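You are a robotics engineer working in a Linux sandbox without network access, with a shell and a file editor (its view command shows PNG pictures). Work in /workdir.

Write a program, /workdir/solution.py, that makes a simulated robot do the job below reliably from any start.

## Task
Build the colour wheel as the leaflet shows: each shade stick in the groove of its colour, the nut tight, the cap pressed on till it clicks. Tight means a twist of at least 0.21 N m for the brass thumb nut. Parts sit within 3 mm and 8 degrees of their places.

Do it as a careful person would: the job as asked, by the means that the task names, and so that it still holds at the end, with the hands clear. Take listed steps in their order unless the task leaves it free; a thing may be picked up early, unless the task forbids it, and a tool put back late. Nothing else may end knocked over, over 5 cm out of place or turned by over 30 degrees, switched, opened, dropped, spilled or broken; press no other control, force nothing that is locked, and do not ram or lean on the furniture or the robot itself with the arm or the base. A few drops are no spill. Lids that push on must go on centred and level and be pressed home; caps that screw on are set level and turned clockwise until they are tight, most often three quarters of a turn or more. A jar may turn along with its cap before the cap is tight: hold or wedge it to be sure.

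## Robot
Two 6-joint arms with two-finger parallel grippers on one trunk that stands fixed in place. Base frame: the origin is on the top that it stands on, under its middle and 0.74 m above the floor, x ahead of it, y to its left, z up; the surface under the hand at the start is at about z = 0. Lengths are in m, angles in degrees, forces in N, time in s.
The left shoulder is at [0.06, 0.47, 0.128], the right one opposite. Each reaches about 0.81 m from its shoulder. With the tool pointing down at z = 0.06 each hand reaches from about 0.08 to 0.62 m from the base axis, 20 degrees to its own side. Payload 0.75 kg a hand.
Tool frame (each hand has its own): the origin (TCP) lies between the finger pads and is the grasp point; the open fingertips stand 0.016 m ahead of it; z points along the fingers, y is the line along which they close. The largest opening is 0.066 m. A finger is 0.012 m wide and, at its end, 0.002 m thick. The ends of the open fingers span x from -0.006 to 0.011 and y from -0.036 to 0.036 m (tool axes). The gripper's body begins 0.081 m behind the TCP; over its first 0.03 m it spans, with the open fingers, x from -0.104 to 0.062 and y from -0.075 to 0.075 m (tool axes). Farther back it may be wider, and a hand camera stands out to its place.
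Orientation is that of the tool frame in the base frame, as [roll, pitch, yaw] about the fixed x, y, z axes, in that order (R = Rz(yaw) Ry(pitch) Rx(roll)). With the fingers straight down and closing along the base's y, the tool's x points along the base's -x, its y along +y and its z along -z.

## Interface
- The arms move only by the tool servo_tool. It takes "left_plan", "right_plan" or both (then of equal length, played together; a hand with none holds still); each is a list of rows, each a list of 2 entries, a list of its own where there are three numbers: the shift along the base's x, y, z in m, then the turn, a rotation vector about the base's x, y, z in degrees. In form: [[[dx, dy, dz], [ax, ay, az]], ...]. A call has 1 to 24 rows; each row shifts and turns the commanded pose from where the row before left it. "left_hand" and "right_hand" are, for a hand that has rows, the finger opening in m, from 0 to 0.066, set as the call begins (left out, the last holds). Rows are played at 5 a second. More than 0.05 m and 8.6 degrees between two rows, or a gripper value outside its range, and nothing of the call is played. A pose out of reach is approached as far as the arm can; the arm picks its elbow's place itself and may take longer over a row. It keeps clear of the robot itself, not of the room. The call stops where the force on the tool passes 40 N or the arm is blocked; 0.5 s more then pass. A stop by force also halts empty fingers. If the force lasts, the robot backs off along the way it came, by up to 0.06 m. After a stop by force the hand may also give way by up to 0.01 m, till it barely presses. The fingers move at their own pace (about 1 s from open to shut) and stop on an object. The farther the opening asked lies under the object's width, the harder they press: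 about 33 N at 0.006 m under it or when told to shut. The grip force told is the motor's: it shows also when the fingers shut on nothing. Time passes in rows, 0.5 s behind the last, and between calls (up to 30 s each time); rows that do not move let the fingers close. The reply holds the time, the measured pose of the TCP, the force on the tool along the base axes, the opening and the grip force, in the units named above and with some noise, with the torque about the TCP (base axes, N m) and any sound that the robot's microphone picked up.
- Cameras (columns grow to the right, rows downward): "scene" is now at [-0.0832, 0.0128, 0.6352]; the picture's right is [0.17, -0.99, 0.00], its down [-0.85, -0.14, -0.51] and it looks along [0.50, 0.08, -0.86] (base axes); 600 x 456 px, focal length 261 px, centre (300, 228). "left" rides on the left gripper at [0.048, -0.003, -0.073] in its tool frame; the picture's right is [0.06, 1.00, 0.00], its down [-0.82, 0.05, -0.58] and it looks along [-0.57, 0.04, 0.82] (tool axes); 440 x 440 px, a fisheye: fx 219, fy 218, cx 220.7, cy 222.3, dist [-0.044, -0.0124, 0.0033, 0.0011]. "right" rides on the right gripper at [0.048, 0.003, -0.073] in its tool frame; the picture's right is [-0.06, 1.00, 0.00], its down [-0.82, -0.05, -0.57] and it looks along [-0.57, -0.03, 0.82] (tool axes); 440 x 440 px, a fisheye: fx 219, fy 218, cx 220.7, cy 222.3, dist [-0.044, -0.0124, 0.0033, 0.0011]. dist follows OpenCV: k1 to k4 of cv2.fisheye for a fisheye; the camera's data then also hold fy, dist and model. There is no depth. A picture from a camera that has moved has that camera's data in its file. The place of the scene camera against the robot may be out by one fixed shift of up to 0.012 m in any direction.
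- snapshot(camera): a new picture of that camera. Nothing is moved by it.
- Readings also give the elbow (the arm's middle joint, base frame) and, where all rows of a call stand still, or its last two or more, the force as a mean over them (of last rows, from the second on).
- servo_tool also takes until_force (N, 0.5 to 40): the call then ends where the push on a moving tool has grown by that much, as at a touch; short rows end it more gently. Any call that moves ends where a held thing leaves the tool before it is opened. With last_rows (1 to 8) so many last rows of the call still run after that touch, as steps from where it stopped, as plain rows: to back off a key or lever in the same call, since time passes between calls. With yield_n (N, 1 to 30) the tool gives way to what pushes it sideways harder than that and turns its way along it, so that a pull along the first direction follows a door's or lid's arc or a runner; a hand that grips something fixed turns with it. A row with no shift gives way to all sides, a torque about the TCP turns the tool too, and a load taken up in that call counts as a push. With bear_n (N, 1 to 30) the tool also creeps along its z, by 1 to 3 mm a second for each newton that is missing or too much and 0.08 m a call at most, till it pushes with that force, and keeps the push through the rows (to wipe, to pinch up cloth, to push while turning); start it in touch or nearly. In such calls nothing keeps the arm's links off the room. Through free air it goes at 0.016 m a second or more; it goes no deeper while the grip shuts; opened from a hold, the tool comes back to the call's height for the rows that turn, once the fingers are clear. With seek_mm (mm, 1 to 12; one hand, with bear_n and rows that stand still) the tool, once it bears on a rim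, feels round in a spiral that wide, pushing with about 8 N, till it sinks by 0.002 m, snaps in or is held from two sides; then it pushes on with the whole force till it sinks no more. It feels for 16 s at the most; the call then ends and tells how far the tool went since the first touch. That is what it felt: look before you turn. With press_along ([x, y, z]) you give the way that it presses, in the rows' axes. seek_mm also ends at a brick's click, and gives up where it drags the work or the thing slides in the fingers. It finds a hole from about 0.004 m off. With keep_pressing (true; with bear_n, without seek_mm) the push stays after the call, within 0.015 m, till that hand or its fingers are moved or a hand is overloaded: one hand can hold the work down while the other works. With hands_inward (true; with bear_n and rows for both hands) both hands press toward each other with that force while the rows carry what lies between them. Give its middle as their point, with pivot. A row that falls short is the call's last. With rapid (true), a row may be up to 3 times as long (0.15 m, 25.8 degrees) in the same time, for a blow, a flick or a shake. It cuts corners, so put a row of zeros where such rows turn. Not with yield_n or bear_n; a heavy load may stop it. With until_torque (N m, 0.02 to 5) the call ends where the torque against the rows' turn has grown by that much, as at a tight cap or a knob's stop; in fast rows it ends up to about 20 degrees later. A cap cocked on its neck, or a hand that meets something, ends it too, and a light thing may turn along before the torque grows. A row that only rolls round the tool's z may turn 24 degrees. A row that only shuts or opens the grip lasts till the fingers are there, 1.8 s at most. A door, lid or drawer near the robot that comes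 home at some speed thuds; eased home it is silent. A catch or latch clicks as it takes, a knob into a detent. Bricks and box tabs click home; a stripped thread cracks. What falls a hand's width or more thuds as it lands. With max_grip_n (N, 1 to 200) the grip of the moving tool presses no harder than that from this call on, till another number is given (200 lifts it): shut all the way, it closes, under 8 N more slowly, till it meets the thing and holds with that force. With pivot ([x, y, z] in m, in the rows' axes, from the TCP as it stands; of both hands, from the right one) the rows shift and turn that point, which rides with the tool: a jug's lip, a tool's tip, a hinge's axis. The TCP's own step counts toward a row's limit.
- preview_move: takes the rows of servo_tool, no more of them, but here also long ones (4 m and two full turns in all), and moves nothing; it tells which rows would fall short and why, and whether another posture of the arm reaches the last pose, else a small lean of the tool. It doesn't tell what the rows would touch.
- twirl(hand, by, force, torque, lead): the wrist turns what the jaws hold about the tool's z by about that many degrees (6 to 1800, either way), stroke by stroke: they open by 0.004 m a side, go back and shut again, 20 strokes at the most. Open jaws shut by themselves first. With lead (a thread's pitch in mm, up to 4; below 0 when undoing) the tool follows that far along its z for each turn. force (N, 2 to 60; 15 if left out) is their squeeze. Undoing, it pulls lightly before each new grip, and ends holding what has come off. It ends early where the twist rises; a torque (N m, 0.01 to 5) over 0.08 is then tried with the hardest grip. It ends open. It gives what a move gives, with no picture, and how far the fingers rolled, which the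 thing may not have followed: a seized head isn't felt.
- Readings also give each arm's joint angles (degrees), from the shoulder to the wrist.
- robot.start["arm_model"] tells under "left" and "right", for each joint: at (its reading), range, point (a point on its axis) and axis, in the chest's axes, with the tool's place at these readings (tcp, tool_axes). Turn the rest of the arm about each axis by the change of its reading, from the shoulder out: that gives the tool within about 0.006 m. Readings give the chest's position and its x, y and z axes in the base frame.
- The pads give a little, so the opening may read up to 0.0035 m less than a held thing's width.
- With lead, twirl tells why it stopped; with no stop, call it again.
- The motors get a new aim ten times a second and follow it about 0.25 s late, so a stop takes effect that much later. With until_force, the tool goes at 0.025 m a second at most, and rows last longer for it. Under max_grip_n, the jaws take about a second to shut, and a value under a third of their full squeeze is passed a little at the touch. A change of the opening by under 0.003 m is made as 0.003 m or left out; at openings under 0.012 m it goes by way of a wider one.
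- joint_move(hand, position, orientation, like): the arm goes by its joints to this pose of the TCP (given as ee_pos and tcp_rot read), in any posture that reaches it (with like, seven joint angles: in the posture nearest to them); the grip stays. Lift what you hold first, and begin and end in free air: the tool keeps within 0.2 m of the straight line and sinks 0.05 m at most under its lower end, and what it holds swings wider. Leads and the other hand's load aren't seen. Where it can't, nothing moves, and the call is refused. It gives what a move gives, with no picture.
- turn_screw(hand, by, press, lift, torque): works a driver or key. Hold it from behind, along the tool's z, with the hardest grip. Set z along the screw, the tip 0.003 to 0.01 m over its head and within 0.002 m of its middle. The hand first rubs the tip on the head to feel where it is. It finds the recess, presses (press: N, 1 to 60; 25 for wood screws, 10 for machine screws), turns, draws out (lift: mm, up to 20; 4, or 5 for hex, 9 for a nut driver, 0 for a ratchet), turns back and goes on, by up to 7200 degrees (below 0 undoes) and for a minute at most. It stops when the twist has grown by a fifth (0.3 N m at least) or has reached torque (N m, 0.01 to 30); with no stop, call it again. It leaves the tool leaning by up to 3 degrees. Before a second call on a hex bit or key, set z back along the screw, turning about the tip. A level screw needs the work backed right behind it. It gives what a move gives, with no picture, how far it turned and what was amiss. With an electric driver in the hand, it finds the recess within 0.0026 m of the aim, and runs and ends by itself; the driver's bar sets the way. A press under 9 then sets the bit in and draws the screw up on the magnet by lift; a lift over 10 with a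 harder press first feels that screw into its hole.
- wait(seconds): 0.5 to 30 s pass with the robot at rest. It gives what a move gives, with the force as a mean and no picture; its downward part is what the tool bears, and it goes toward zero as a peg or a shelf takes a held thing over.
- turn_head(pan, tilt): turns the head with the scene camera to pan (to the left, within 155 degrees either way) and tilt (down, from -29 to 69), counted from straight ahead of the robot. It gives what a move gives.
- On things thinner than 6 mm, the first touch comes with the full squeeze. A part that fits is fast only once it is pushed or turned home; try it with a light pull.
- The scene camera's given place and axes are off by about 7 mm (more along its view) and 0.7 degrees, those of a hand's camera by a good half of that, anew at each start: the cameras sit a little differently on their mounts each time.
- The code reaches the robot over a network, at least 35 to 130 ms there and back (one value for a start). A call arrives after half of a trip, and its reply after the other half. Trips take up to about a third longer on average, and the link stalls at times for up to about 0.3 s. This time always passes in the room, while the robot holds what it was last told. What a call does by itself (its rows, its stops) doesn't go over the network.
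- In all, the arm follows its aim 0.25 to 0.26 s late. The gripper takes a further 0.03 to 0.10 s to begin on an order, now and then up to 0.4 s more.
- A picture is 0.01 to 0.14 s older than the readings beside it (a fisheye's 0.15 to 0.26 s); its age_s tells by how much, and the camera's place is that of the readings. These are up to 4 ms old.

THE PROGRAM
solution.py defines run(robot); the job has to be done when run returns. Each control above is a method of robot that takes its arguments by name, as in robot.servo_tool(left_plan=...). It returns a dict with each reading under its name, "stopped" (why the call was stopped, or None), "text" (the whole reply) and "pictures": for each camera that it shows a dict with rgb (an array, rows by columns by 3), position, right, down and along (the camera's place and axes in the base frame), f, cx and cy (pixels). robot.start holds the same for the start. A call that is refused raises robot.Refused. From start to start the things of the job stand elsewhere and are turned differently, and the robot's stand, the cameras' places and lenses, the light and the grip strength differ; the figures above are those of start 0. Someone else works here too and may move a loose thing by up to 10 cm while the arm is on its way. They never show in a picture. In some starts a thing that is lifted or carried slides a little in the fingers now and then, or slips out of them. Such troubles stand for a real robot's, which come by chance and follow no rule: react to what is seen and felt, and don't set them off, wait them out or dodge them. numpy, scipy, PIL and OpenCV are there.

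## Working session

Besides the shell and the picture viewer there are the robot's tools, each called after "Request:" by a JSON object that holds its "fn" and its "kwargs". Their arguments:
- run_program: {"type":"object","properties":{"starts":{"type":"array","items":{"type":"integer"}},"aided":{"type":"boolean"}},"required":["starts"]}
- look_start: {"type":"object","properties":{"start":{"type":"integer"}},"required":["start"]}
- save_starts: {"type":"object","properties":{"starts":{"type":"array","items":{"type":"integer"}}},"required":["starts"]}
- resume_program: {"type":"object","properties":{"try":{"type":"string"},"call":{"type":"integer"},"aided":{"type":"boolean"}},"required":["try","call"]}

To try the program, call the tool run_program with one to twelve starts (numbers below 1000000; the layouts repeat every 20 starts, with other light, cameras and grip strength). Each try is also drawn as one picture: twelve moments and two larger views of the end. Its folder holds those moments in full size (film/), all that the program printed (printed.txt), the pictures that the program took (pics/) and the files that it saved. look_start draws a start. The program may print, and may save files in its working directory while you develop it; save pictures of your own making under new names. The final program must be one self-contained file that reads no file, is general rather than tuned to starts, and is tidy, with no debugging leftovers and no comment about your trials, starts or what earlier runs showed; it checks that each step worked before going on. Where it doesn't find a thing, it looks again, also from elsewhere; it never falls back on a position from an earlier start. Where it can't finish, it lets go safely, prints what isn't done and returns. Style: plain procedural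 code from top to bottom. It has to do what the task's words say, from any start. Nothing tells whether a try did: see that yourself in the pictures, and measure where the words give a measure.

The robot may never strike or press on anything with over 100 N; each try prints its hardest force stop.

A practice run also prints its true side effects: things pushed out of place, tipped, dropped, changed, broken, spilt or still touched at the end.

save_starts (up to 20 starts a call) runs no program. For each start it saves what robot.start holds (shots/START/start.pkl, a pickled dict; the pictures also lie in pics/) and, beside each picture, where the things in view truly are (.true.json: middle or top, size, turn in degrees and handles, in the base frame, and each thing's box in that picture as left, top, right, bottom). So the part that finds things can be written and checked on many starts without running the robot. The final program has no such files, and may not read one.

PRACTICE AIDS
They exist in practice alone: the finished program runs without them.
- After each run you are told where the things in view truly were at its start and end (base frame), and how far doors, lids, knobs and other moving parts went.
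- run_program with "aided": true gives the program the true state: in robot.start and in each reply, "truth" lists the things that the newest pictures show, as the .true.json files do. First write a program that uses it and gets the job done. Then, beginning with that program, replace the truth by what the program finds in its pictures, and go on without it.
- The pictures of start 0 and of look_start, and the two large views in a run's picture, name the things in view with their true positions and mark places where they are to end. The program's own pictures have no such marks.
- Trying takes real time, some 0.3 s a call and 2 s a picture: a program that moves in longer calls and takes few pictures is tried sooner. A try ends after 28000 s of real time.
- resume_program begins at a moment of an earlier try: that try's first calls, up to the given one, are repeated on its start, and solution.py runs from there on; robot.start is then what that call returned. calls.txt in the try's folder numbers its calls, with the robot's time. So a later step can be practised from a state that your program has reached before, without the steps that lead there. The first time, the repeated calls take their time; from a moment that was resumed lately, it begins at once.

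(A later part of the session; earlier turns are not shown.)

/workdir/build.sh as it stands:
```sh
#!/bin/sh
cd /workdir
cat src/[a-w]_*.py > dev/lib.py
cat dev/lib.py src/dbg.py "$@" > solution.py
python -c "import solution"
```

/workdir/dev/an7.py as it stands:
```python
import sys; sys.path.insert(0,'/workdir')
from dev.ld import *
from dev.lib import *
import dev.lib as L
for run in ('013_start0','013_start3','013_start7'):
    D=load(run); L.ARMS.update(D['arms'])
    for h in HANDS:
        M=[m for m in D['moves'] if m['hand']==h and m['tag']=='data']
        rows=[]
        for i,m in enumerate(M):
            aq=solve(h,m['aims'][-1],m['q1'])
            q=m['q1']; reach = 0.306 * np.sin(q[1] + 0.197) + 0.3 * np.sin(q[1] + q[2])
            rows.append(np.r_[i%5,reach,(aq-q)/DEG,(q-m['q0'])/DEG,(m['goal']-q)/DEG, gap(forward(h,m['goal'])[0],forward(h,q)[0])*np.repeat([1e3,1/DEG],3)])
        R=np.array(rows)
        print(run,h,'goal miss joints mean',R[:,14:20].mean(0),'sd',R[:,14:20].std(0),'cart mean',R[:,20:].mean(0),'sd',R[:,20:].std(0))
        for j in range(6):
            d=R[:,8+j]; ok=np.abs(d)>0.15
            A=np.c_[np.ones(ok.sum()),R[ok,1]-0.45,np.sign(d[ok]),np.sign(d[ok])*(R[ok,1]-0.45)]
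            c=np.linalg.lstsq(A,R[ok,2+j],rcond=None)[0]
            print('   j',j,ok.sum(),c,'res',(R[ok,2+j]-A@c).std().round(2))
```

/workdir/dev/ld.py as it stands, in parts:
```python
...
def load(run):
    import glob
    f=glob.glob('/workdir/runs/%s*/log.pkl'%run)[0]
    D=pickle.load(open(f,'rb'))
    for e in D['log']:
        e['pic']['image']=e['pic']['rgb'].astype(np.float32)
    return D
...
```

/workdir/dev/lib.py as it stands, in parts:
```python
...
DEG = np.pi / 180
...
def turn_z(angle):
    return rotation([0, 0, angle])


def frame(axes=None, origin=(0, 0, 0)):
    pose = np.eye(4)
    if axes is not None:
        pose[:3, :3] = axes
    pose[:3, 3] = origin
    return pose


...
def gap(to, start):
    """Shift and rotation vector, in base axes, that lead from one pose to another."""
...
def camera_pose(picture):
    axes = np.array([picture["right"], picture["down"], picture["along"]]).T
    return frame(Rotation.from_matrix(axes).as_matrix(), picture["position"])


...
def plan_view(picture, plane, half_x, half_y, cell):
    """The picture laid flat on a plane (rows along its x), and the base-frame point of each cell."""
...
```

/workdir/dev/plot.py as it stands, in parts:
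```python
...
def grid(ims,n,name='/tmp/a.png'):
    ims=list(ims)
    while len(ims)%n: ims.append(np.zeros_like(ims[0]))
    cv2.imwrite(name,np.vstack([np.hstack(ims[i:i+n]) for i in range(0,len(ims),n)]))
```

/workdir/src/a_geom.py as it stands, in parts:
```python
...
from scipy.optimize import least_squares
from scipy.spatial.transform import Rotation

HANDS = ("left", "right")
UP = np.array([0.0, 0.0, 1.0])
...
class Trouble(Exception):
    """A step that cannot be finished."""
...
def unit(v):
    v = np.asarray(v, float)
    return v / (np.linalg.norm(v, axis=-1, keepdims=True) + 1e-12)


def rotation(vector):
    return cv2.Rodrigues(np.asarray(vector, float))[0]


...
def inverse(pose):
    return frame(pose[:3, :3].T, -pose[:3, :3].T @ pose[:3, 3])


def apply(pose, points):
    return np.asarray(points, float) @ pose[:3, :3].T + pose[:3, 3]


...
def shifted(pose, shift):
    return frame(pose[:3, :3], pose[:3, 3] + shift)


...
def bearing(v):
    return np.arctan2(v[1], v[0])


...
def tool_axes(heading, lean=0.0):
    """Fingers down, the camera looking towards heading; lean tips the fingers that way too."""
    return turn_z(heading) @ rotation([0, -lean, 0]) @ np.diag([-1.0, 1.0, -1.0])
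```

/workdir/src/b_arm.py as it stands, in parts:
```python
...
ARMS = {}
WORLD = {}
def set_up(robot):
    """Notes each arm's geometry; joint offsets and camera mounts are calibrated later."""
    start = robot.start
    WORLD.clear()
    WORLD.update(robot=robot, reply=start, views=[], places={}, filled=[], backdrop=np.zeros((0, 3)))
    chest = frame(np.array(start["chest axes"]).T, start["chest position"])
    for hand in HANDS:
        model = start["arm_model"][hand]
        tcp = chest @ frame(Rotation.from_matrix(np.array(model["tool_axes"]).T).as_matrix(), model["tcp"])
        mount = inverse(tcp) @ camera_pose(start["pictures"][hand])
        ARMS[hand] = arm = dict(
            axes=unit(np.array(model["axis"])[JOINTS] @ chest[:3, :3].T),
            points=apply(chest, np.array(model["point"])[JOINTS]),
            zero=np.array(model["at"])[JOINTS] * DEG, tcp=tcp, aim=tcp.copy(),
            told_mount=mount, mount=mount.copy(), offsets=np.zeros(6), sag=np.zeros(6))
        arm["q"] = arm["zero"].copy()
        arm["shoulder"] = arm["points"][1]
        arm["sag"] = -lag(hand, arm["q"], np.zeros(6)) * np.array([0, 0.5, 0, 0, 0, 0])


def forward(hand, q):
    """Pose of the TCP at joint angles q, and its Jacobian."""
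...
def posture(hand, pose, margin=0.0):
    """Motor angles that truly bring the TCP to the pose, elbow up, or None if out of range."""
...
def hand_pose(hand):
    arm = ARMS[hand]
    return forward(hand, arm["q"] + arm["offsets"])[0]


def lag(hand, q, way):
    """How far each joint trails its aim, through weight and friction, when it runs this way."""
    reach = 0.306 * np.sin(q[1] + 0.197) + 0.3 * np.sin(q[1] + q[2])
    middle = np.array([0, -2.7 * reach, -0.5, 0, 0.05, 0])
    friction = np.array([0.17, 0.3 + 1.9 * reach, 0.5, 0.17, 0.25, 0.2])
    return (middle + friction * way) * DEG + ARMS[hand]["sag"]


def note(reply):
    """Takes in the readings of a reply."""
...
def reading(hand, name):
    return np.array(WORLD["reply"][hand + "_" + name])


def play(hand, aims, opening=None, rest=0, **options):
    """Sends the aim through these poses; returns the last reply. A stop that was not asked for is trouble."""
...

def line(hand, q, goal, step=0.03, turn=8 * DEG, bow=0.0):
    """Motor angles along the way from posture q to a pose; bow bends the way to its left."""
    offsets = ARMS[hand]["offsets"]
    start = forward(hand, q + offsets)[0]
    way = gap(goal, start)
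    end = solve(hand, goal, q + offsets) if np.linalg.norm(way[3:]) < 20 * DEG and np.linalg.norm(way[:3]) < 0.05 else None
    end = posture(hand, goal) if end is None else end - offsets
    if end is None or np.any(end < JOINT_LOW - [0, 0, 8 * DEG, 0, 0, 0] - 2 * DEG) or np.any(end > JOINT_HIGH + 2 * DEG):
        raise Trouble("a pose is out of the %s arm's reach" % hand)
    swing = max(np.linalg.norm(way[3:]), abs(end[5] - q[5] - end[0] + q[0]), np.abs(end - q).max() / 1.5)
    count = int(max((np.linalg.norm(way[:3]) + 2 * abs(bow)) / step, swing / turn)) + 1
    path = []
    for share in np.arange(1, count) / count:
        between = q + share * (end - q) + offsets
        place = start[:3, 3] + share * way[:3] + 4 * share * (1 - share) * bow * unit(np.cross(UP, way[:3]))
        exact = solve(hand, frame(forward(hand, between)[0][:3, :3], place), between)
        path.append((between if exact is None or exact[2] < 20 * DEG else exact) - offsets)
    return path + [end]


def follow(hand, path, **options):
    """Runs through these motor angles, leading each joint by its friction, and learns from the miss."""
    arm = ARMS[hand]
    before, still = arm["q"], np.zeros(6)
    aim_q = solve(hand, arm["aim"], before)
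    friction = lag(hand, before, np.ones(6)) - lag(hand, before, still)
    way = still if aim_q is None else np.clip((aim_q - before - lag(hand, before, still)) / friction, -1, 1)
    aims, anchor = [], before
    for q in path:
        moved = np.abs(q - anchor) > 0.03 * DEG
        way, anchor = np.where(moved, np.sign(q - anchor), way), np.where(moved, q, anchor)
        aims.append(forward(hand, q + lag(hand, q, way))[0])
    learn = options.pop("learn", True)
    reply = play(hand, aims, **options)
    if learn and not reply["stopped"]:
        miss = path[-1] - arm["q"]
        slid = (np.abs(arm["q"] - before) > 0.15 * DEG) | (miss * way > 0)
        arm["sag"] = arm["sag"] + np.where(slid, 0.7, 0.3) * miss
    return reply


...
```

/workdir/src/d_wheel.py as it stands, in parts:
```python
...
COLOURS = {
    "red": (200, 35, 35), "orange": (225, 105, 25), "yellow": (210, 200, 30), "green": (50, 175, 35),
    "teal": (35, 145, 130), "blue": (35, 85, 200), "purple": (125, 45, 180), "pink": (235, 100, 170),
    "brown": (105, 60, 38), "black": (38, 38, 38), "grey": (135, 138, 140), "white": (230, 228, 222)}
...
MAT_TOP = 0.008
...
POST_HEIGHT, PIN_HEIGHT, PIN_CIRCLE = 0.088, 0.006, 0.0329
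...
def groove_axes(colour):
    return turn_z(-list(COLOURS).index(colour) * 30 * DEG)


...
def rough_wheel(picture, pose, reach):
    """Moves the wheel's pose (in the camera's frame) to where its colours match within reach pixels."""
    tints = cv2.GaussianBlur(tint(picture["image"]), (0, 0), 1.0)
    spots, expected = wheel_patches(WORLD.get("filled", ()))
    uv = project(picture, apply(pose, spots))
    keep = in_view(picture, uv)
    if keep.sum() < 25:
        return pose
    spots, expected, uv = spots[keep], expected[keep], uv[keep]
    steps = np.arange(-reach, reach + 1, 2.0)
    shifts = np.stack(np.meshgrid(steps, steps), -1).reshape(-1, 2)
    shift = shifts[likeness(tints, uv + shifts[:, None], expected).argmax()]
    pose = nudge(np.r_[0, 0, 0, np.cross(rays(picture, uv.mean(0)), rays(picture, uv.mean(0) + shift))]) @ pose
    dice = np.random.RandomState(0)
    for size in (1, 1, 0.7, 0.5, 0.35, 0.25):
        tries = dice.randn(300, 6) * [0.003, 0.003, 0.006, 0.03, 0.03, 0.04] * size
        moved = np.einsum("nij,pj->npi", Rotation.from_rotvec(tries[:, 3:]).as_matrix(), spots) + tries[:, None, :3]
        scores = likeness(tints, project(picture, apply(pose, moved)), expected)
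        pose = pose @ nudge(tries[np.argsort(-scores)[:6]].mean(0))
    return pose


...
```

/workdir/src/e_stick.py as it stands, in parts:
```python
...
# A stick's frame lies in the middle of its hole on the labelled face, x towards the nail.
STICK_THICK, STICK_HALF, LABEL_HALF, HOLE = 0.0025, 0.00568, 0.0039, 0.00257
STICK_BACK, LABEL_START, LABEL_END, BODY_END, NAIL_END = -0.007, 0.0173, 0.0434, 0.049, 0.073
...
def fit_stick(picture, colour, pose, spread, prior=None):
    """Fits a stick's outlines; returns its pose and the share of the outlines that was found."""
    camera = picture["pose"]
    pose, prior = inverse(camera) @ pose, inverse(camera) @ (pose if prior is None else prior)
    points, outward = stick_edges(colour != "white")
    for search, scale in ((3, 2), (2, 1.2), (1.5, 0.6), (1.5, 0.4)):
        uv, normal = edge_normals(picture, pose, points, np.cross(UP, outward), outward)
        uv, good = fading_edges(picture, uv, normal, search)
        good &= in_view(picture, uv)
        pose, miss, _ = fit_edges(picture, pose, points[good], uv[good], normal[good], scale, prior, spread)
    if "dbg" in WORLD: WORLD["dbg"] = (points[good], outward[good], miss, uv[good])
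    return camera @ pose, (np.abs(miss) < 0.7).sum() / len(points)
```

```bash
cd /workdir; sed -i "s/for run in (.*):/for run in sys.argv[1:]:/" dev/an7.py; python dev/an7.py 014_start0; python - <<'E'
import sys; sys.path.insert(0,'/workdir')
from dev.ld import *
from dev.lib import *
import dev.lib as L
D=load('014'); L.ARMS.update(D['arms'])
M=[m for m in D['moves'] if m['tag']=='data'][:30]
for i,m in enumerate(M):
    h=m['hand']; q=m['q1']
    print(i%5, round(m['t1']-m['t0'],1),((m['goal']-m['q0'])/DEG).round(1),((m['goal']-q)/DEG),gap(forward(h,m['goal'])[0],forward(h,q)[0])[:3]*1e3)
E
```

```text
014_start0 left goal miss joints mean [-0.01 -0.05  0.12 -0.02 -0.05 -0.02] sd [0.07 0.15 0.18 0.12 0.14 0.16] cart mean [-0.06  0.31 -0.18  0.03 -0.01 -0.02] sd [0.43 0.51 0.72 0.17 0.12 0.13]
   j 0 63 [-0.02 -0.12  0.15 -0.06] res 0.07
   j 1 60 [-1.34 -3.73  1.23  1.94] res 0.12
   j 2 65 [-0.37  0.21  0.51  0.11] res 0.19
   j 3 62 [ 0.01  0.29  0.14 -0.22] res 0.12
   j 4 64 [-0.03 -0.44  0.26  0.25] res 0.14
   j 5 68 [-0.    0.29  0.23  0.26] res 0.16
014_start0 right goal miss joints mean [ 0.01 -0.07  0.12  0.03 -0.08 -0.04] sd [0.1  0.16 0.25 0.14 0.19 0.18] cart mean [-0.25 -0.13 -0.01  0.04  0.02  0.04] sd [0.5  0.5  0.84 0.16 0.14 0.15]
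   j 0 64 [0.01 0.12 0.14 0.13] res 0.09
   j 1 60 [-1.32 -3.34  1.2   2.25] res 0.14
   j 2 66 [-0.35  0.14  0.63  0.51] res 0.26
   j 3 64 [ 0.02 -0.18  0.17 -0.14] res 0.14
   j 4 66 [-0.04 -0.09  0.3   0.08] res 0.19
   j 5 67 [-0.05 -0.25  0.23  0.29] res 0.18
0 2.0 [ 19.6  25.  -12.    1.7 -12.8 -96.7] [-0.05 -0.15  0.31  0.   -0.27 -0.21] [-0.06  0.61 -0.7 ]
1 0.9 [ 0.3 -0.7 -0.4  0.8  1.3 -0.3] [-0.   -0.08  0.12 -0.03  0.02 -0.12] [-0.26  0.64 -0.19]
2 0.9 [-0.3  1.6 -1.1 -1.1 -0.4  0.4] [ 0.03  0.14  0.12 -0.09 -0.07  0.11] [ 0.04  0.16 -1.47]
3 0.9 [ 0.1 -0.6  2.  -0.9 -1.  -0.2] [-0.09 -0.15  0.14  0.07  0.02  0.05] [-0.21  0.83  0.23]
4 0.9 [-0.7 -1.2  0.6  1.5  0.6 -0.7] [ 0.   -0.06  0.1   0.04 -0.13  0.04] [-0.16 -0.05 -0.17]
0 1.0 [-7.1 -8.1  7.  -0.5  0.8 -3.7] [-0.15 -0.23  0.28  0.07 -0.2   0.12] [-0.06  0.94 -0.26]
1 0.9 [ 0.  -0.7  0.4  0.6 -0.1  0.1] [ 0.09  0.04 -0.03 -0.09  0.12  0.15] [-0.28  0.08 -0.08]
2 0.9 [-1.2  0.1  0.2 -0.5 -0.5 -2. ] [-0.08  0.04  0.04  0.11  0.05 -0.29] [-0.17  0.27 -0.44]
3 0.8 [ 0.9  0.9 -0.6  0.3  1.6  1.3] [ 0.07  0.19  0.04 -0.01  0.1  -0.1 ] [-0.47  0.   -1.23]
4 0.9 [ 0.1 -0.7  0.2 -0.4 -0.5  0.1] [ 0.04 -0.26  0.19 -0.01 -0.05 -0.11] [-0.74  0.58  0.34]
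0 2.2 [  3.   11.8 -16.5  -8.6  -2.4 106.7] [ 0.01  0.07  0.01 -0.2   0.2   0.24] [ 0.08  0.88 -0.57]
1 0.9 [-0.3  0.7 -1.   0.3  0.2 -0.3] [-0.07  0.09 -0.08 -0.11  0.13 -0.1 ] [ 0.67  0.6  -0.17]
2 0.9 [ 0.1 -1.   1.4 -1.  -1.  -0.5] [-0.03 -0.27  0.23  0.05 -0.2  -0.07] [-0.35  0.43  0.62]
3 0.9 [-0.1 -0.1 -0.9  1.3  1.8  0.4] [ 0.12  0.13  0.13 -0.21 -0.01  0.12] [-0.21  0.08 -1.58]
4 0.9 [ 0.6  0.2  1.  -1.1 -0.8  0.6] [-0.06 -0.06  0.17 -0.06 -0.06 -0.32] [ 0.13  0.83 -0.51]
0 1.9 [21.3 -7.3  9.4 -0.6 12.4 90.3] [-0.08  0.04  0.    0.04 -0.05  0.1 ] [ 0.32 -0.1  -0.25]
1 1.0 [ 0.1 -0.2  1.6 -0.3 -2.3  1.4] [-0.09 -0.09  0.14 -0.03  0.05 -0.17] [ 0.3   1.02 -0.13]
2 0.8 [-0.5 -0.1 -0.9  1.   1.8 -1.4] [-0.02  0.01  0.15 -0.01 -0.04 -0.14] [ 0.02  0.47 -0.8 ]
3 0.9 [ 0.8 -0.3 -0.  -0.2  0.6 -0.6] [ 0.15 -0.03  0.23 -0.14 -0.09  0.14] [-0.44  0.45 -0.93]
4 0.9 [-0.1  0.8 -0.8 -0.5  0.8  0.5] [-0.09  0.24 -0.04  0.11  0.09 -0.14] [ 0.12 -0.13 -1.06]
0 3.6 [ -34.7   -3.7    3.4   14.3   -7.6 -214.9] [ 0.05  0.11 -0.09 -0.17  0.1  -0.06] [ 0.3   0.21 -0.23]
1 0.9 [-0.1  0.   0.  -0.9 -0.3 -1.3] [ 0.16 -0.09  0.03 -0.04 -0.13  0.22] [-0.34 -0.64  0.34]
2 0.9 [ 0.9  1.  -0.2  1.4 -0.6  1.3] [-0.04 -0.01  0.15  0.21 -0.11 -0.2 ] [-0.44 -0.25 -0.6 ]
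3 0.9 [-0.3 -1.1 -0.3 -0.9  1.8  0.7] [ 0.04 -0.11  0.23  0.05 -0.17 -0.03] [-0.61 -0.05 -0.6 ]
4 0.9 [-0.5 -0.6  2.   0.6 -1.7 -1.1] [ 0.01  0.13  0.03 -0.06  0.05  0.24] [-0.01  0.14 -0.9 ]
0 3.5 [  8.5  14.8 -17.9  -7.1   4.3 213.1] [ 0.12 -0.02  0.14 -0.14 -0.13  0.26] [-0.29 -0.18 -0.59]
1 0.9 [ 0.2  1.1 -0.8 -0.7  0.1 -0.5] [-0.01  0.1  -0.    0.1  -0.12 -0.09] [ 0.23 -0.63 -0.69]
2 0.8 [ 0.7  0.1 -0.   0.6 -0.5  1.1] [ 0.01 -0.3   0.53 -0.1  -0.34  0.02] [-0.58  1.04 -0.74]
3 0.9 [-0.9 -1.3  0.9 -0.1  0.6 -1.1] [-0.02 -0.07  0.12 -0.05 -0.11 -0.11] [ 0.15  0.36 -0.18]
4 0.9 [ 0.1 -1.   1.7  0.3 -2.1  0.5] [-0.06 -0.17  0.15  0.01 -0.13 -0.25] [0.02 0.49 0.38]
```

```bash
cd /workdir; cat > dev/v1.py <<'E'
import sys; sys.path.insert(0,'/workdir')
from dev.ld import *
from dev.lib import *
import json
ims=[]
for s in range(20):
    st=pickle.load(open(f'shots/{s}/start.pkl','rb')); p=dict(st['pictures']['scene']); p['pose']=camera_pose(p); p['image']=p['rgb'].astype(np.float32)
    f,_=plan_view(p,frame(turn_z(np.pi),[0.30,0,0.01]),0.27,0.48,0.0022)
    ims.append(bgr(f,1,s))
    tr=json.load(open(f'shots/{s}/pics/000_scene.true.json')); tr=tr['things'] if isinstance(tr,dict) else tr
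    d={t['name']:t for t in tr}; c=np.mean([t['centre'] for t in tr if t['name'].endswith('stick')],0)
    w=d['wheel stand']
    print(s,np.round(w['centre'],3),w['yaw'],'rack',c.round(3),[(n,np.round(t['centre'],3).tolist()) for n,t in d.items() if not n.endswith(('stick','stand'))])
grid(ims,4)
E
python dev/v1.py
```

```text
0 [0.32 0.   0.07] -91.0 rack [0.32 0.01 0.02] [('black wheel cover', [0.393, 0.147, 0.019]), ('pink grip sleeve', [0.446, -0.154, 0.026]), ('wide washer', [0.316, -0.136, 0.017])]
1 [ 0.36 -0.    0.07] -90.0 rack [0.36 0.01 0.02] [('black wheel cover', [0.435, 0.145, 0.019]), ('pink grip sleeve', [0.494, -0.089, 0.026]), ('wide washer', [0.365, -0.14, 0.017])]
2 [ 0.36 -0.    0.07] -90.0 rack [0.36 0.01 0.02] [('black wheel cover', [0.435, 0.145, 0.019]), ('pink grip sleeve', [0.489, -0.051, 0.026]), ('wide washer', [0.365, -0.14, 0.017])]
3 [ 0.28 -0.02  0.07] 86.0 rack [0.27 0.01 0.02] [('black wheel cover', [0.326, 0.129, 0.019]), ('pink grip sleeve', [0.362, -0.155, 0.026]), ('wide washer', [0.265, -0.14, 0.017])]
4 [0.23 0.04 0.07] -4.0 rack [0.32 0.01 0.02] [('black wheel cover', [0.408, 0.134, 0.019]), ('pink grip sleeve', [0.429, 0.037, 0.026]), ('wide washer', [0.315, -0.14, 0.017])]
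5 [ 0.36 -0.05  0.07] -90.0 rack [ 0.36 -0.04  0.02] [('black wheel cover', [0.435, 0.095, 0.019]), ('pink grip sleeve', [0.426, -0.165, 0.026]), ('wide washer', [0.365, -0.19, 0.017])]
6 [ 0.27 -0.05  0.07] -90.0 rack [ 0.27 -0.04  0.02] [('black wheel cover', [0.335, 0.095, 0.019]), ('pink grip sleeve', [0.421, -0.163, 0.018]), ('wide washer', [0.265, -0.19, 0.017])]
7 [0.19 0.   0.07] 75.0 rack [0.32 0.01 0.02] [('black wheel cover', [0.392, 0.061, 0.019]), ('pink grip sleeve', [0.361, -0.095, 0.026]), ('wide washer', [0.315, -0.14, 0.017])]
8 [ 0.32 -0.    0.07] -90.0 rack [0.32 0.01 0.02] [('black wheel cover', [0.385, 0.145, 0.019]), ('pink grip sleeve', [0.449, -0.029, 0.026]), ('wide washer', [0.315, -0.14, 0.017])]
9 [ 0.36 -0.05  0.07] -90.0 rack [ 0.36 -0.04  0.02] [('black wheel cover', [0.435, 0.095, 0.019]), ('pink grip sleeve', [0.503, -0.164, 0.026]), ('wide washer', [0.365, -0.19, 0.017])]
10 [ 0.27 -0.02  0.07] 158.0 rack [ 0.36 -0.04  0.02] [('black wheel cover', [0.435, 0.095, 0.019]), ('pink grip sleeve', [0.472, 0.024, 0.026]), ('wide washer', [0.365, -0.19, 0.017])]
11 [ 0.18 -0.01  0.07] 13.0 rack [0.32 0.01 0.02] [('black wheel cover', [0.385, 0.145, 0.019]), ('pink grip sleeve', [0.402, -0.025, 0.026]), ('wide washer', [0.315, -0.14, 0.017])]
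12 [0.37 0.01 0.07] -90.0 rack [0.37 0.02 0.02] [('black wheel cover', [0.44, 0.154, 0.019]), ('pink grip sleeve', [0.501, -0.026, 0.026]), ('wide washer', [0.37, -0.131, 0.017])]
13 [0.27 0.   0.07] -91.0 rack [0.27 0.01 0.02] [('black wheel cover', [0.342, 0.148, 0.019]), ('pink grip sleeve', [0.338, -0.122, 0.026]), ('wide washer', [0.268, -0.136, 0.017])]
14 [ 0.33 -0.01  0.07] -78.0 rack [0.32 0.01 0.02] [('black wheel cover', [0.385, 0.145, 0.019]), ('pink grip sleeve', [0.473, -0.086, 0.019]), ('wide washer', [0.315, -0.14, 0.017])]
15 [ 0.32 -0.    0.07] -90.0 rack [0.32 0.01 0.02] [('black wheel cover', [0.385, 0.145, 0.019]), ('pink grip sleeve', [0.444, -0.101, 0.026]), ('wide washer', [0.315, -0.14, 0.017])]
16 [ 0.27 -0.    0.07] -90.0 rack [0.27 0.01 0.02] [('black wheel cover', [0.335, 0.145, 0.019]), ('pink grip sleeve', [0.372, -0.101, 0.026]), ('wide washer', [0.265, -0.14, 0.017])]
17 [0.32 0.   0.07] -89.0 rack [0.32 0.01 0.02] [('black wheel cover', [0.386, 0.15, 0.019]), ('pink grip sleeve', [0.425, -0.043, 0.026]), ('wide washer', [0.319, -0.136, 0.017])]
18 [ 0.25 -0.03  0.07] -69.0 rack [ 0.36 -0.04  0.02] [('black wheel cover', [0.469, -0.004, 0.019]), ('pink grip sleeve', [0.442, -0.097, 0.026]), ('wide washer', [0.365, -0.19, 0.017])]
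19 [ 0.27 -0.05  0.07] -90.0 rack [ 0.27 -0.04  0.02] [('black wheel cover', [0.335, 0.095, 0.019]), ('pink grip sleeve', [0.4, -0.066, 0.026]), ('wide washer', [0.265, -0.19, 0.017])]
```

View /tmp/a.png

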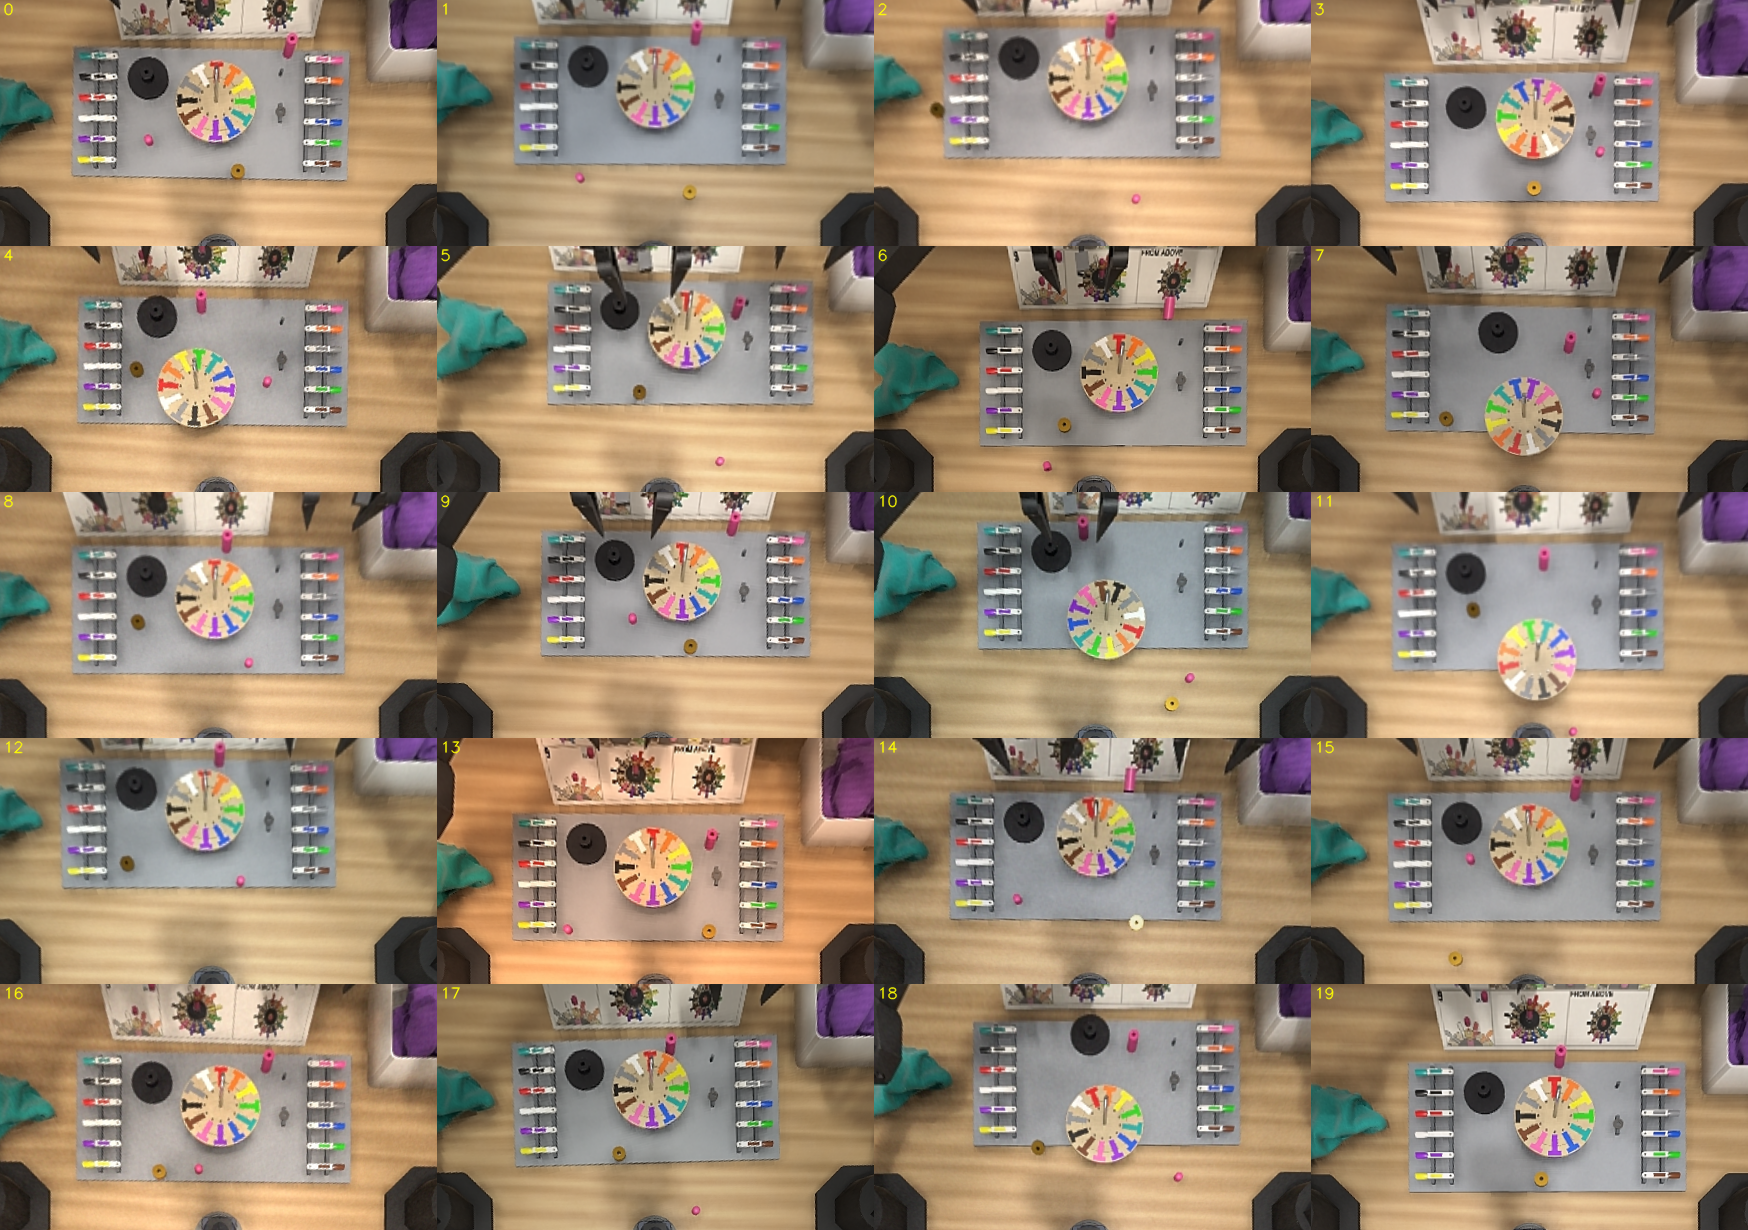

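```bash
cd /workdir; python - <<'E'
s=open('src/b_arm.py').read()
s=s.replace('''        arm["sag"] = -lag(hand, arm["q"], np.zeros(6)) * np.array([0, 0.5, 0, 0, 0, 0])\n''','')
s=s.replace('''WORLD.update(robot=robot, reply=start, views=[], places={}, filled=[], backdrop=np.zeros((0, 3)))''','''WORLD.update(robot=robot, reply=start, views=[], places={}, built=[])''')
s=s.replace('''offsets=np.zeros(6), sag=np.zeros(6))''','''offsets=np.zeros(6), sag=np.zeros(6), load=None, held=np.eye(4))''')
s=s.replace("middle = np.array([0, -2.7 * reach, -0.5, 0, 0.05, 0])","middle = np.array([0, 0.15 - 3.2 * reach, -0.4, 0, 0, 0])")
s=s.replace("friction = np.array([0.17, 0.3 + 1.9 * reach, 0.5, 0.17, 0.25, 0.2])","friction = np.array([0.15, 0.28 + 2.0 * reach, 0.53, 0.16, 0.27, 0.22])")
i=s.index('def follow(')
s=s[:i]+'''def running(q, before):
    """The way that each joint runs between two postures, 0 for one that stands."""
    return np.sign(q - before) * (np.abs(q - before) > 0.04 * DEG)


def follow(hand, path, **options):
    """Runs through these motor angles, taking up the slack first and leading each joint by its friction."""
    path = [ARMS[hand]["q"]] + path
    ways = [running(q, before) for before, q in zip(path, path[1:])]
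    return play(hand, [forward(hand, q + lag(hand, q, way))[0] for q, way in zip(path, ways[:1] + ways)], **options)


def move(hand, goal, pace=0.03, **options):
    """Moves the TCP along a straight line to a true pose."""
    return follow(hand, line(hand, ARMS[hand]["q"], goal, pace), **options)


def step(hand, goal):
    """A short and exact move by the joints; its miss corrects the model of their sag."""
    arm = ARMS[hand]
    q = line(hand, arm["q"], goal)[-1]
    way = running(q, arm["q"])
    aim = forward(hand, q + lag(hand, q, way))[0]
    try:
        reply = note(WORLD["robot"].joint_move(hand=hand, position=aim[:3, 3].tolist(), like=(np.insert(q, 2, 0) / DEG).tolist(),
                                               orientation=Rotation.from_matrix(aim[:3, :3]).as_euler("xyz", degrees=True).tolist()))
    except WORLD["robot"].Refused:
        return move(hand, goal, 0.01)
    arm["aim"] = forward(hand, arm["q"])[0] if reply["stopped"] else aim
    if reply["stopped"]:
        raise Trouble(reply["stopped"])
    if np.linalg.norm(gap(goal, hand_pose(hand))[:3]) < 0.003:
        arm["sag"] = arm["sag"] + 0.15 * np.abs(way) * np.clip(q - arm["q"], -0.5 * DEG, 0.5 * DEG)
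    return reply


def settle(hand, goal, sideways=0.0006):
    """Comes down to the goal from just above it, again and again until the load stands on the spot."""
    held = ARMS[hand]["held"]
    for attempt in range(7):
        if attempt:
            step(hand, shifted(goal, UP * 0.005))
        step(hand, goal)
        error = gap(goal @ held, hand_pose(hand) @ held)
        if np.hypot(*error[:2]) < sideways * (1 + 0.12 * attempt) and abs(error[2]) < 0.0015:
            return


def set_fingers(hand, opening, **options):
    play(hand, [], opening, rest=2, **options)
    return float(reading(hand, "gripper_width"))
'''
s=s.replace("def line(hand, q, goal, step=0.03, turn=8 * DEG, bow=0.0):","def line(hand, q, goal, pace=0.03, bow=0.0):").replace("/ step, swing / turn)) + 1","/ pace, swing / (8 * DEG))) + 1")
open('src/b_arm.py','w').write(s)
s=open('src/d_wheel.py').read()
s=s.replace('WORLD.get("filled", ())','WORLD["built"]')
open('src/d_wheel.py','w').write(s)
s=open('src/e_stick.py').read()
s=s.replace('''    if "dbg" in WORLD: WORLD["dbg"] = (points[good], outward[good], miss, uv[good])\n''','').replace("= 0.0025, 0.00568","= 0.0015, 0.00568")
open('src/e_stick.py','w').write(s)
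E
cat > src/f_way.py <<'E'


# ---------------------------------------------------------------- keeping clear

# Radius and height of the rims of each round part, from its foot up; its frame lies in the middle of its foot.
SHAPES = {
    "cover": ((0.044, 0), (0.044, 0.006), (0.014, 0.006), (0.014, 0.022)),
    "sleeve": ((0.011, 0), (0.011, 0.036)),
    "washer": ((0.011, 0), (0.011, 0.002)),
    "nut": ((0.015, 0), (0.015, 0.015)),
    "cap": ((0.00865, 0), (0.00865, 0.011), (0.0075, 0.0153), (0.0045, 0.0184), (0.001, 0.0195))}
PARTS = list(COLOURS) + list(SHAPES)
MAT_HALF = np.array([0.14, 0.3])
PARK = {"left": frame(tool_axes(0), [0.24, 0.34, 0.23]), "right": frame(tool_axes(0), [0.24, -0.34, 0.23])}


def height_of(name):
    return SHAPES[name][-1][1]


def seat(name):
    """Where a part belongs, in the wheel's frame."""
    if name in COLOURS:
        return frame(groove_axes(name)) @ frame(None, [PIN_CIRCLE, 0, STICK_THICK])
    if name == "cap":
        return frame(None, UP * (POST_HEIGHT - 0.01))
    below = list(SHAPES)[:list(SHAPES).index(name)]
    return frame(None, UP * (STICK_THICK + sum(map(height_of, below))))


def floor_at(point):
    """The height of the mat or the table under a point."""
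    return MAT_TOP if np.all(np.abs(apply(inverse(WORLD["mat"]), point)[:2]) < MAT_HALF) else 0.0


def ring(radius, height, count):
    angles = np.arange(count) * 2 * np.pi / count
    return np.c_[radius * np.cos(angles), radius * np.sin(angles), np.full(count, height)]


def outline(name):
    """Points on a part's surface, in its own frame."""
    if name in COLOURS:
        return np.array([[x, y, 0] for x in np.linspace(STICK_BACK, NAIL_END, 11) for y in (-0.006, 0.006)])
    rims = np.array(SHAPES[name])
    return np.vstack([ring(r, z, 6 + int(r * 600)) for r, z in np.vstack([rims, (rims[1:] + rims[:-1]) / 2])])


def obstacles(but=None):
    """Points on everything that a hand must not touch: wheel, parts, trunk and the leaflet behind the mat."""
    wheel = [ring(r, 0.003, int(r * 560)) for r in np.arange(0.082, 0.02, -0.012)] + [ring(0.065, -0.03, 30)]
    wheel += [ring(0.0035, z, 4) for z in np.arange(POST_HEIGHT, 0, -0.008)]
    wheel += [apply(seat(name), outline(name)) for name in WORLD["built"] if name != but]
    trunk = [ring(0.045 if z < 0.1 else 0.032, z, 12) for z in np.arange(0.01, 0.35, 0.02)]
    leaflet = [[MAT_HALF[0] + 0.02 + 0.45 * z, y, z] for z in np.arange(0, 0.29, 0.018) for y in np.arange(-0.27, 0.28, 0.018)]
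    parts = [apply(pose, outline(name)) for name, pose in WORLD["places"].items() if name != but]
    return np.vstack([apply(WORLD["wheel"], np.vstack(wheel)), apply(WORLD["mat"], leaflet)] + trunk + parts)


def hand_boxes(opening):
    """Boxes round the gripper's body, its two cameras and its fingers, in the tool frame."""
    boxes = [[[-0.039, -0.076, -0.22], [0.032, 0.076, -0.078]], [[0.03, -0.011, -0.096], [0.062, 0.011, -0.074]],
             [[-0.12, -0.025, -0.145], [-0.06, 0.025, -0.095]]]
    for back, front, thick, top, tip in ((-0.006, 0.012, 0.006, 0.005, 0.016), (-0.013, 0.016, 0.015, -0.012, 0.005),
                                         (-0.022, 0.024, 0.025, -0.035, -0.012), (-0.028, 0.032, 0.03, -0.078, -0.035)):
        boxes += [[[back, opening / 2, top], [front, opening / 2 + thick, tip]], [[back, -opening / 2 - thick, top], [front, -opening / 2, tip]]]
    return np.array(boxes)


def clearance(pose, boxes, points):
    """Least distance from the boxes of a hand at this pose to the points."""
    local = apply(inverse(pose), points)
    local = local[np.all((local > boxes[:, 0].min(0) - 0.03) & (local < boxes[:, 1].max(0) + 0.03), 1)][:, None]
    outside = np.maximum(np.maximum(boxes[:, 0] - local, local - boxes[:, 1]), 0)
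    return np.sqrt((outside ** 2).sum(2).min(initial=0.03 ** 2))


def raised(hand, pose, height):
    """The pose lifted to a height, and drawn towards the shoulder as far as the arm's reach demands."""
    lifted = shifted(pose, UP * max(0, height - pose[2, 3]))
    inward = unit((ARMS[hand]["shoulder"] - pose[:3, 3]) * [1, 1, 0])
    for pull in np.arange(0, 0.09, 0.005):
        if posture(hand, shifted(lifted, pull * inward)) is not None:
            return shifted(lifted, pull * inward)
    return pose


def route(hand, goal, opening):
    """The legs of the lowest clear way to a pose: up, across and down."""
    arm, start, points = ARMS[hand], hand_pose(hand), obstacles()
    boxes = hand_boxes(opening)
    if arm["load"]:
        load = apply(arm["held"], outline(arm["load"]))
        boxes = np.vstack([boxes, [[load.min(0), load.max(0)]]])

    def room(leg):
        poses = [forward(hand, q + arm["offsets"])[0] for q in leg + [0.5 * (a + b) for a, b in zip(leg, leg[1:])]]
        return min([clearance(pose, boxes, points) for pose in poses], default=1.0)

    at_start, at_goal = (min(0.015, 0.8 * clearance(pose, boxes, points)) + 1e-4 for pose in (start, goal))
    near = np.linalg.norm(gap(goal, start) * np.repeat([1, 0.1], 3)) < 0.05
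    best = (0.45, None)
    for height in (0.0,) * int(near) + (0.075, 0.105, 0.14, 0.175, 0.21, 0.24):
        up = line(hand, arm["q"], raised(hand, start, height)) if height > start[2, 3] + 0.003 else []
        for bow in (0, 0.05, -0.05, 0.11, -0.11) if height and not near else (0,):
            across = line(hand, (up or [arm["q"]])[-1], raised(hand, goal, height), bow=bow)
            down = line(hand, across[-1], goal, 0.02) if height > goal[2, 3] else []
            needed = 0.018 if height else min(at_start, at_goal)
            margin = min(room(across[:-1]) / needed, min(room(up) / at_start, room(across[-1:] + down) / at_goal) + 0.02)
            if margin >= 1:
                return up, across, down
            best = max(best, (margin, (up, across, down)), key=lambda way: way[0])
    if best[1] is None:
        raise Trouble("the %s hand finds no clear way" % hand)
    return best[1]


def park(hand):
    if np.linalg.norm(gap(PARK[hand], hand_pose(hand)) * np.repeat([1, 0.1], 3)) > 0.02:
        travel(hand, PARK[hand])


def travel(hand, goal, opening=None):
    """Takes the hand and its load to a pose; the other hand makes room first."""
    if goal is not PARK[hand]:
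        park(HANDS[1 - HANDS.index(hand)])
    for leg in route(hand, goal, max(opening or 0, reading(hand, "gripper_width"))):
        if leg:
            follow(hand, leg, opening=opening)
            opening = None
E
cat > src/g_plan.py <<'E'


# ---------------------------------------------------------------- choosing grips

OPENINGS = {"cover": 0.046, "sleeve": 0.038, "washer": 0.038, "nut": 0.046, "cap": 0.033, **{colour: 0.028 for colour in COLOURS}}
TIP = np.array([0.003, 0, 0.016])


def strain(hand, pose, name, points, rise=0.02):
    """How awkward a pose is for the hand, by reach and by room; infinite where it will not do."""
    postures = [posture(hand, shifted(pose, UP * z), 2 * DEG) for z in (rise, 0)]
    if postures[0] is None or postures[1] is None:
        return np.inf
    room = clearance(pose, hand_boxes(OPENINGS[name]), points)
    return max(0, 42 - postures[0][2] / DEG) / 6 + max(0, 0.01 - room) * 600 if room > 0.0025 else np.inf


def stick_grips(pose):
    """Ways to take a stick by its nail with the camera over its hole: their cost and the tool's pose in the stick's frame."""
    flat = pose[2, 3] < floor_at(pose[:3, 3]) + 0.006
    for cost, lean in ((0, 0), (2, 6)) if flat else ((0, 7), (1, 12), (2, 0)):
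        axes = tool_axes(0, lean * DEG)
        yield cost, frame(axes, [0.062, 0, -0.002 if flat else -0.0065] - axes @ TIP)


def stick_tilts():
    """Ways to hold a stick over its pin: hole end down, and rolled if the arm's reach demands it."""
    for pitch in (2, 7):
        for roll in (0, 5, -5, 10, -10):
            yield (pitch - 2) / 4 + (roll / 5) ** 2, frame(rotation([0, -pitch * DEG, 0]) @ rotation([roll * DEG, 0, 0]))


def plan_stick(colour, pose, hands=HANDS):
    """The easiest way for one hand to take a stick to its groove: cost, hand, grip and tilt."""
    points, goal = obstacles(colour), WORLD["wheel"] @ seat(colour)
    plans = [(np.inf, None, None, None)]
    for hand in hands:
        for cost, grip in stick_grips(pose):
            cost += strain(hand, pose @ grip, colour, points)
            if cost < np.inf:
                plans += [(cost + more + strain(hand, goal @ tilt @ grip, colour, points), hand, grip, tilt) for more, tilt in stick_tilts()]
    return min(plans, key=lambda plan: plan[0])


def free_spots(name, offset, headings):
    """Poses on the mat or the table, clear of everything, where a part could be set down."""
    points = obstacles(name)
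    tree = cKDTree(points[points[:, 2] < 0.08, :2])
    for x in np.arange(0.1, 0.42, 0.015):
        for y in np.arange(-0.18, 0.181, 0.02):
            for heading in headings:
                pose = frame(turn_z(heading), [x, y, 0]) @ offset
                body = apply(pose, outline(name))
                floors = {floor_at(corner + spare) for corner in body[[0, -1]] for spare in ring(0.022, 0, 4)}
                if len(floors) == 1 and tree.query(body[:, :2])[0].min() > 0.018:
                    yield shifted(pose, UP * floors.pop())


def plan_relay(colour, pose):
    """A hand, its grip and a spot to lay a stick down from where it can be taken to its groove."""
    points = obstacles(colour)
    takes = [(cost + strain(hand, pose @ grip, colour, points), hand, grip) for hand in HANDS for cost, grip in stick_grips(pose)]
    cost, giver, grip = min(takes, key=lambda take: take[0])
    if cost == np.inf:
        raise Trouble("no hand can take the %s stick" % colour)
    taker = min(HANDS, key=lambda hand: np.linalg.norm(apply(WORLD["wheel"] @ seat(colour), [0.062, 0, 0]) - ARMS[hand]["shoulder"]))
    spots = []
    for spot in free_spots(colour, frame(None, [-0.062, 0, STICK_THICK]), np.arange(0, 360, 30) * DEG):
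        poses = (giver, shifted(spot @ grip, UP * 0.006)), (taker, spot @ next(stick_grips(spot))[1])
        room = min(clearance(at, hand_boxes(0.05), points) for _, at in poses)
        spots.append((np.linalg.norm(apply(spot, [0.062, 0, 0])[:2] - [0.16, 0]) - 10 * room, spot, poses))
    for _, spot, poses in sorted(spots, key=lambda entry: entry[0]):
        if sum(strain(hand, at, colour, points, 0.06) for hand, at in poses) < 2:
            return giver, grip, spot
    raise Trouble("there is no room to hand the %s stick over" % colour)
E
sed -i 's/^from scipy.spatial.transform import Rotation/from scipy.spatial import cKDTree\nfrom scipy.spatial.transform import Rotation/' src/a_geom.py
cat > dev/off.py <<'E'
import sys; sys.path.insert(0,'/workdir')
from dev.ld import *
from dev.lib import *
import json, time
class R: pass
def truth(s):
    tr=json.load(open(f'/workdir/shots/{s}/pics/000_scene.true.json')); return tr['things'] if isinstance(tr,dict) else tr
def begin(s, places=True):
    r=R(); r.start=pickle.load(open(f'/workdir/shots/{s}/start.pkl','rb')); set_up(r); P={}
    for t in truth(s):
        w=t['name'].split()
        if w[-1]=='stick': P[w[0]]=frame(turn_z(t['yaw']*DEG),np.r_[t['centre'][:2],0.02])@frame(None,[-0.033,0,0]); yaw=t['yaw'] if w[0]=='red' else locals().get('yaw')
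        elif w[-1] in SHAPES: P[w[-1]]=frame(None,np.r_[t['centre'][:2],t['foot_top_z'][0]])
        elif w[-1]=='stand': WORLD['wheel']=frame(turn_z((t['yaw']+90)*DEG),np.r_[t['centre'][:2],0.0475])
    WORLD['mat']=frame(turn_z((yaw-90)*DEG),np.r_[np.mean([P[c][:2,3] for c in COLOURS],0),0])
    if places: WORLD['places']=P
    p=dict(r.start['pictures']['scene']); p['pose']=camera_pose(p); p['image']=p['rgb'].astype(np.float32)
    return p,P
E
cat > dev/p1.py <<'E'
from off import *
for s in range(20):
    begin(s); out=[]; t=time.time()
    for c in COLOURS:
        cost,h,g,tl=plan_stick(c,WORLD['places'][c])
        if cost>6:
            try:
                gv,g,spot=plan_relay(c,WORLD['places'][c]); c2=plan_stick(c,spot)
                out.append('%s(%.0f)R[%.2f,%.2f,%.0f]%.0f'%(c,cost,*apply(spot,[.062,0,0])[:2],bearing(spot[:3,0])/DEG,c2[0]))
            except Trouble as e: out.append('%s(%.0f) FAIL %s'%(c,cost,e))
        elif cost>1.5: out.append('%s%.0f'%(c,cost))
        del WORLD['places'][c]; WORLD['built'].append(c)
    print(s,round(time.time()-t),' '.join(out))
E
./build.sh; cd dev; python p1.py
```

```text
0 3 red4 orange5 yellow(11)R[0.15,-0.00,30]3 green5 teal4 blue4 purple4 pink4 brown4 black4 grey(11)R[0.15,-0.00,0]3 white4
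1 6 red(7)R[0.16,-0.00,0]8 orange5 yellow(inf)R[0.16,-0.00,0]3 green5 teal(6)R[0.16,-0.00,0]7 blue5 purple4 pink4 brown5 black4 grey(inf)R[0.16,-0.00,0]3 white5
2 6 red(7)R[0.16,-0.00,0]8 orange5 yellow(inf)R[0.16,-0.00,0]3 green5 teal(6)R[0.16,-0.00,0]7 blue5 purple4 pink4 brown5 black4 grey(inf)R[0.16,-0.00,0]3 white5
3 3 red4 orange5 yellow(inf)R[0.16,0.12,90]6 green5 teal4 blue5 purple4 pink4 brown4 black(6)R[0.10,0.10,60]3 grey5 white4
4 3 red4 orange(12)R[0.13,-0.08,60]3 yellow4 green5 teal4 blue5 purple4 pink4 brown4 black4 grey4 white(9)R[0.10,-0.10,-60]7
5 5 red(inf)R[0.16,-0.00,0]4 orange5 yellow(inf)R[0.16,-0.00,0]3 green5 teal(inf)R[0.16,-0.00,0]4 blue5 purple5 pink4 brown4 black4 grey4 white(10)R[0.16,-0.00,0]6
6 2 red6 orange5 yellow(inf)R[0.16,0.08,120]3 green5 teal(7)R[0.16,0.08,120]7 blue5 purple4 pink4 brown4 black4 grey4 white4
7 4 red6 orange5 yellow(inf)R[0.10,0.14,-60]7 green5 teal4 blue5 purple4 pink4 brown4 black4 grey4 white(9)R[0.34,-0.02,180]7
8 3 red4 orange5 yellow(11)R[0.15,-0.00,30]3 green5 teal4 blue5 purple4 pink4 brown4 black4 grey(6)R[0.15,-0.06,30]3 white4
9 5 red(inf)R[0.16,-0.00,0]4 orange5 yellow(inf)R[0.16,-0.00,0]3 green5 teal(inf)R[0.16,-0.00,0]4 blue5 purple5 pink4 brown4 black4 grey4 white(10)R[0.16,-0.00,0]6
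10 2 red5 orange5 yellow4 green5 teal4 blue5 purple4 pink4 brown4 black5 grey4 white(7)R[0.15,0.10,-60]3
11 6 red(10)R[0.13,0.14,-90]7 orange5 yellow4 green5 teal4 blue5 purple4 pink(10)R[0.12,-0.16,90]7 brown4 black(9)R[0.35,0.02,-30]7 grey(9)R[0.35,0.02,-30]7 white4
12 6 red(6)R[0.16,-0.00,0]8 orange6 yellow(inf)R[0.16,-0.00,0]3 green5 teal6 blue5 purple4 pink5 brown(7)R[0.16,-0.00,0]7 black4 grey(inf)R[0.16,-0.00,0]3 white4
13 1 red4 orange5 yellow4 green5 teal4 blue4 purple4 pink4 brown4 black4 grey4 white4
14 3 red5 orange5 yellow(inf)R[0.15,-0.00,30]3 green5 teal(7)R[0.15,-0.00,30]3 blue5 purple4 pink4 brown4 black4 grey6 white4
15 3 red4 orange5 yellow(11)R[0.15,-0.00,30]3 green5 teal4 blue5 purple4 pink4 brown4 black4 grey(6)R[0.15,-0.06,30]3 white4
16 1 red4 orange5 yellow4 green5 teal4 blue5 purple4 pink4 brown4 black4 grey4 white4
17 3 red4 orange5 yellow(7)R[0.15,-0.00,30]3 green4 teal4 blue5 purple4 pink4 brown4 black4 grey(11)R[0.15,-0.04,0]3 white4
18 4 red4 orange5 yellow(6)R[0.15,0.08,-30]3 green5 teal(7)R[0.15,0.08,-30]3 blue5 purple4 pink4 brown4 black(inf)R[0.13,0.08,-60]3 grey4 white4
19 2 red6 orange5 yellow(inf)R[0.16,0.08,120]3 green5 teal(7)R[0.16,0.08,120]7 blue5 purple4 pink4 brown4 black4 grey4 white4
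```

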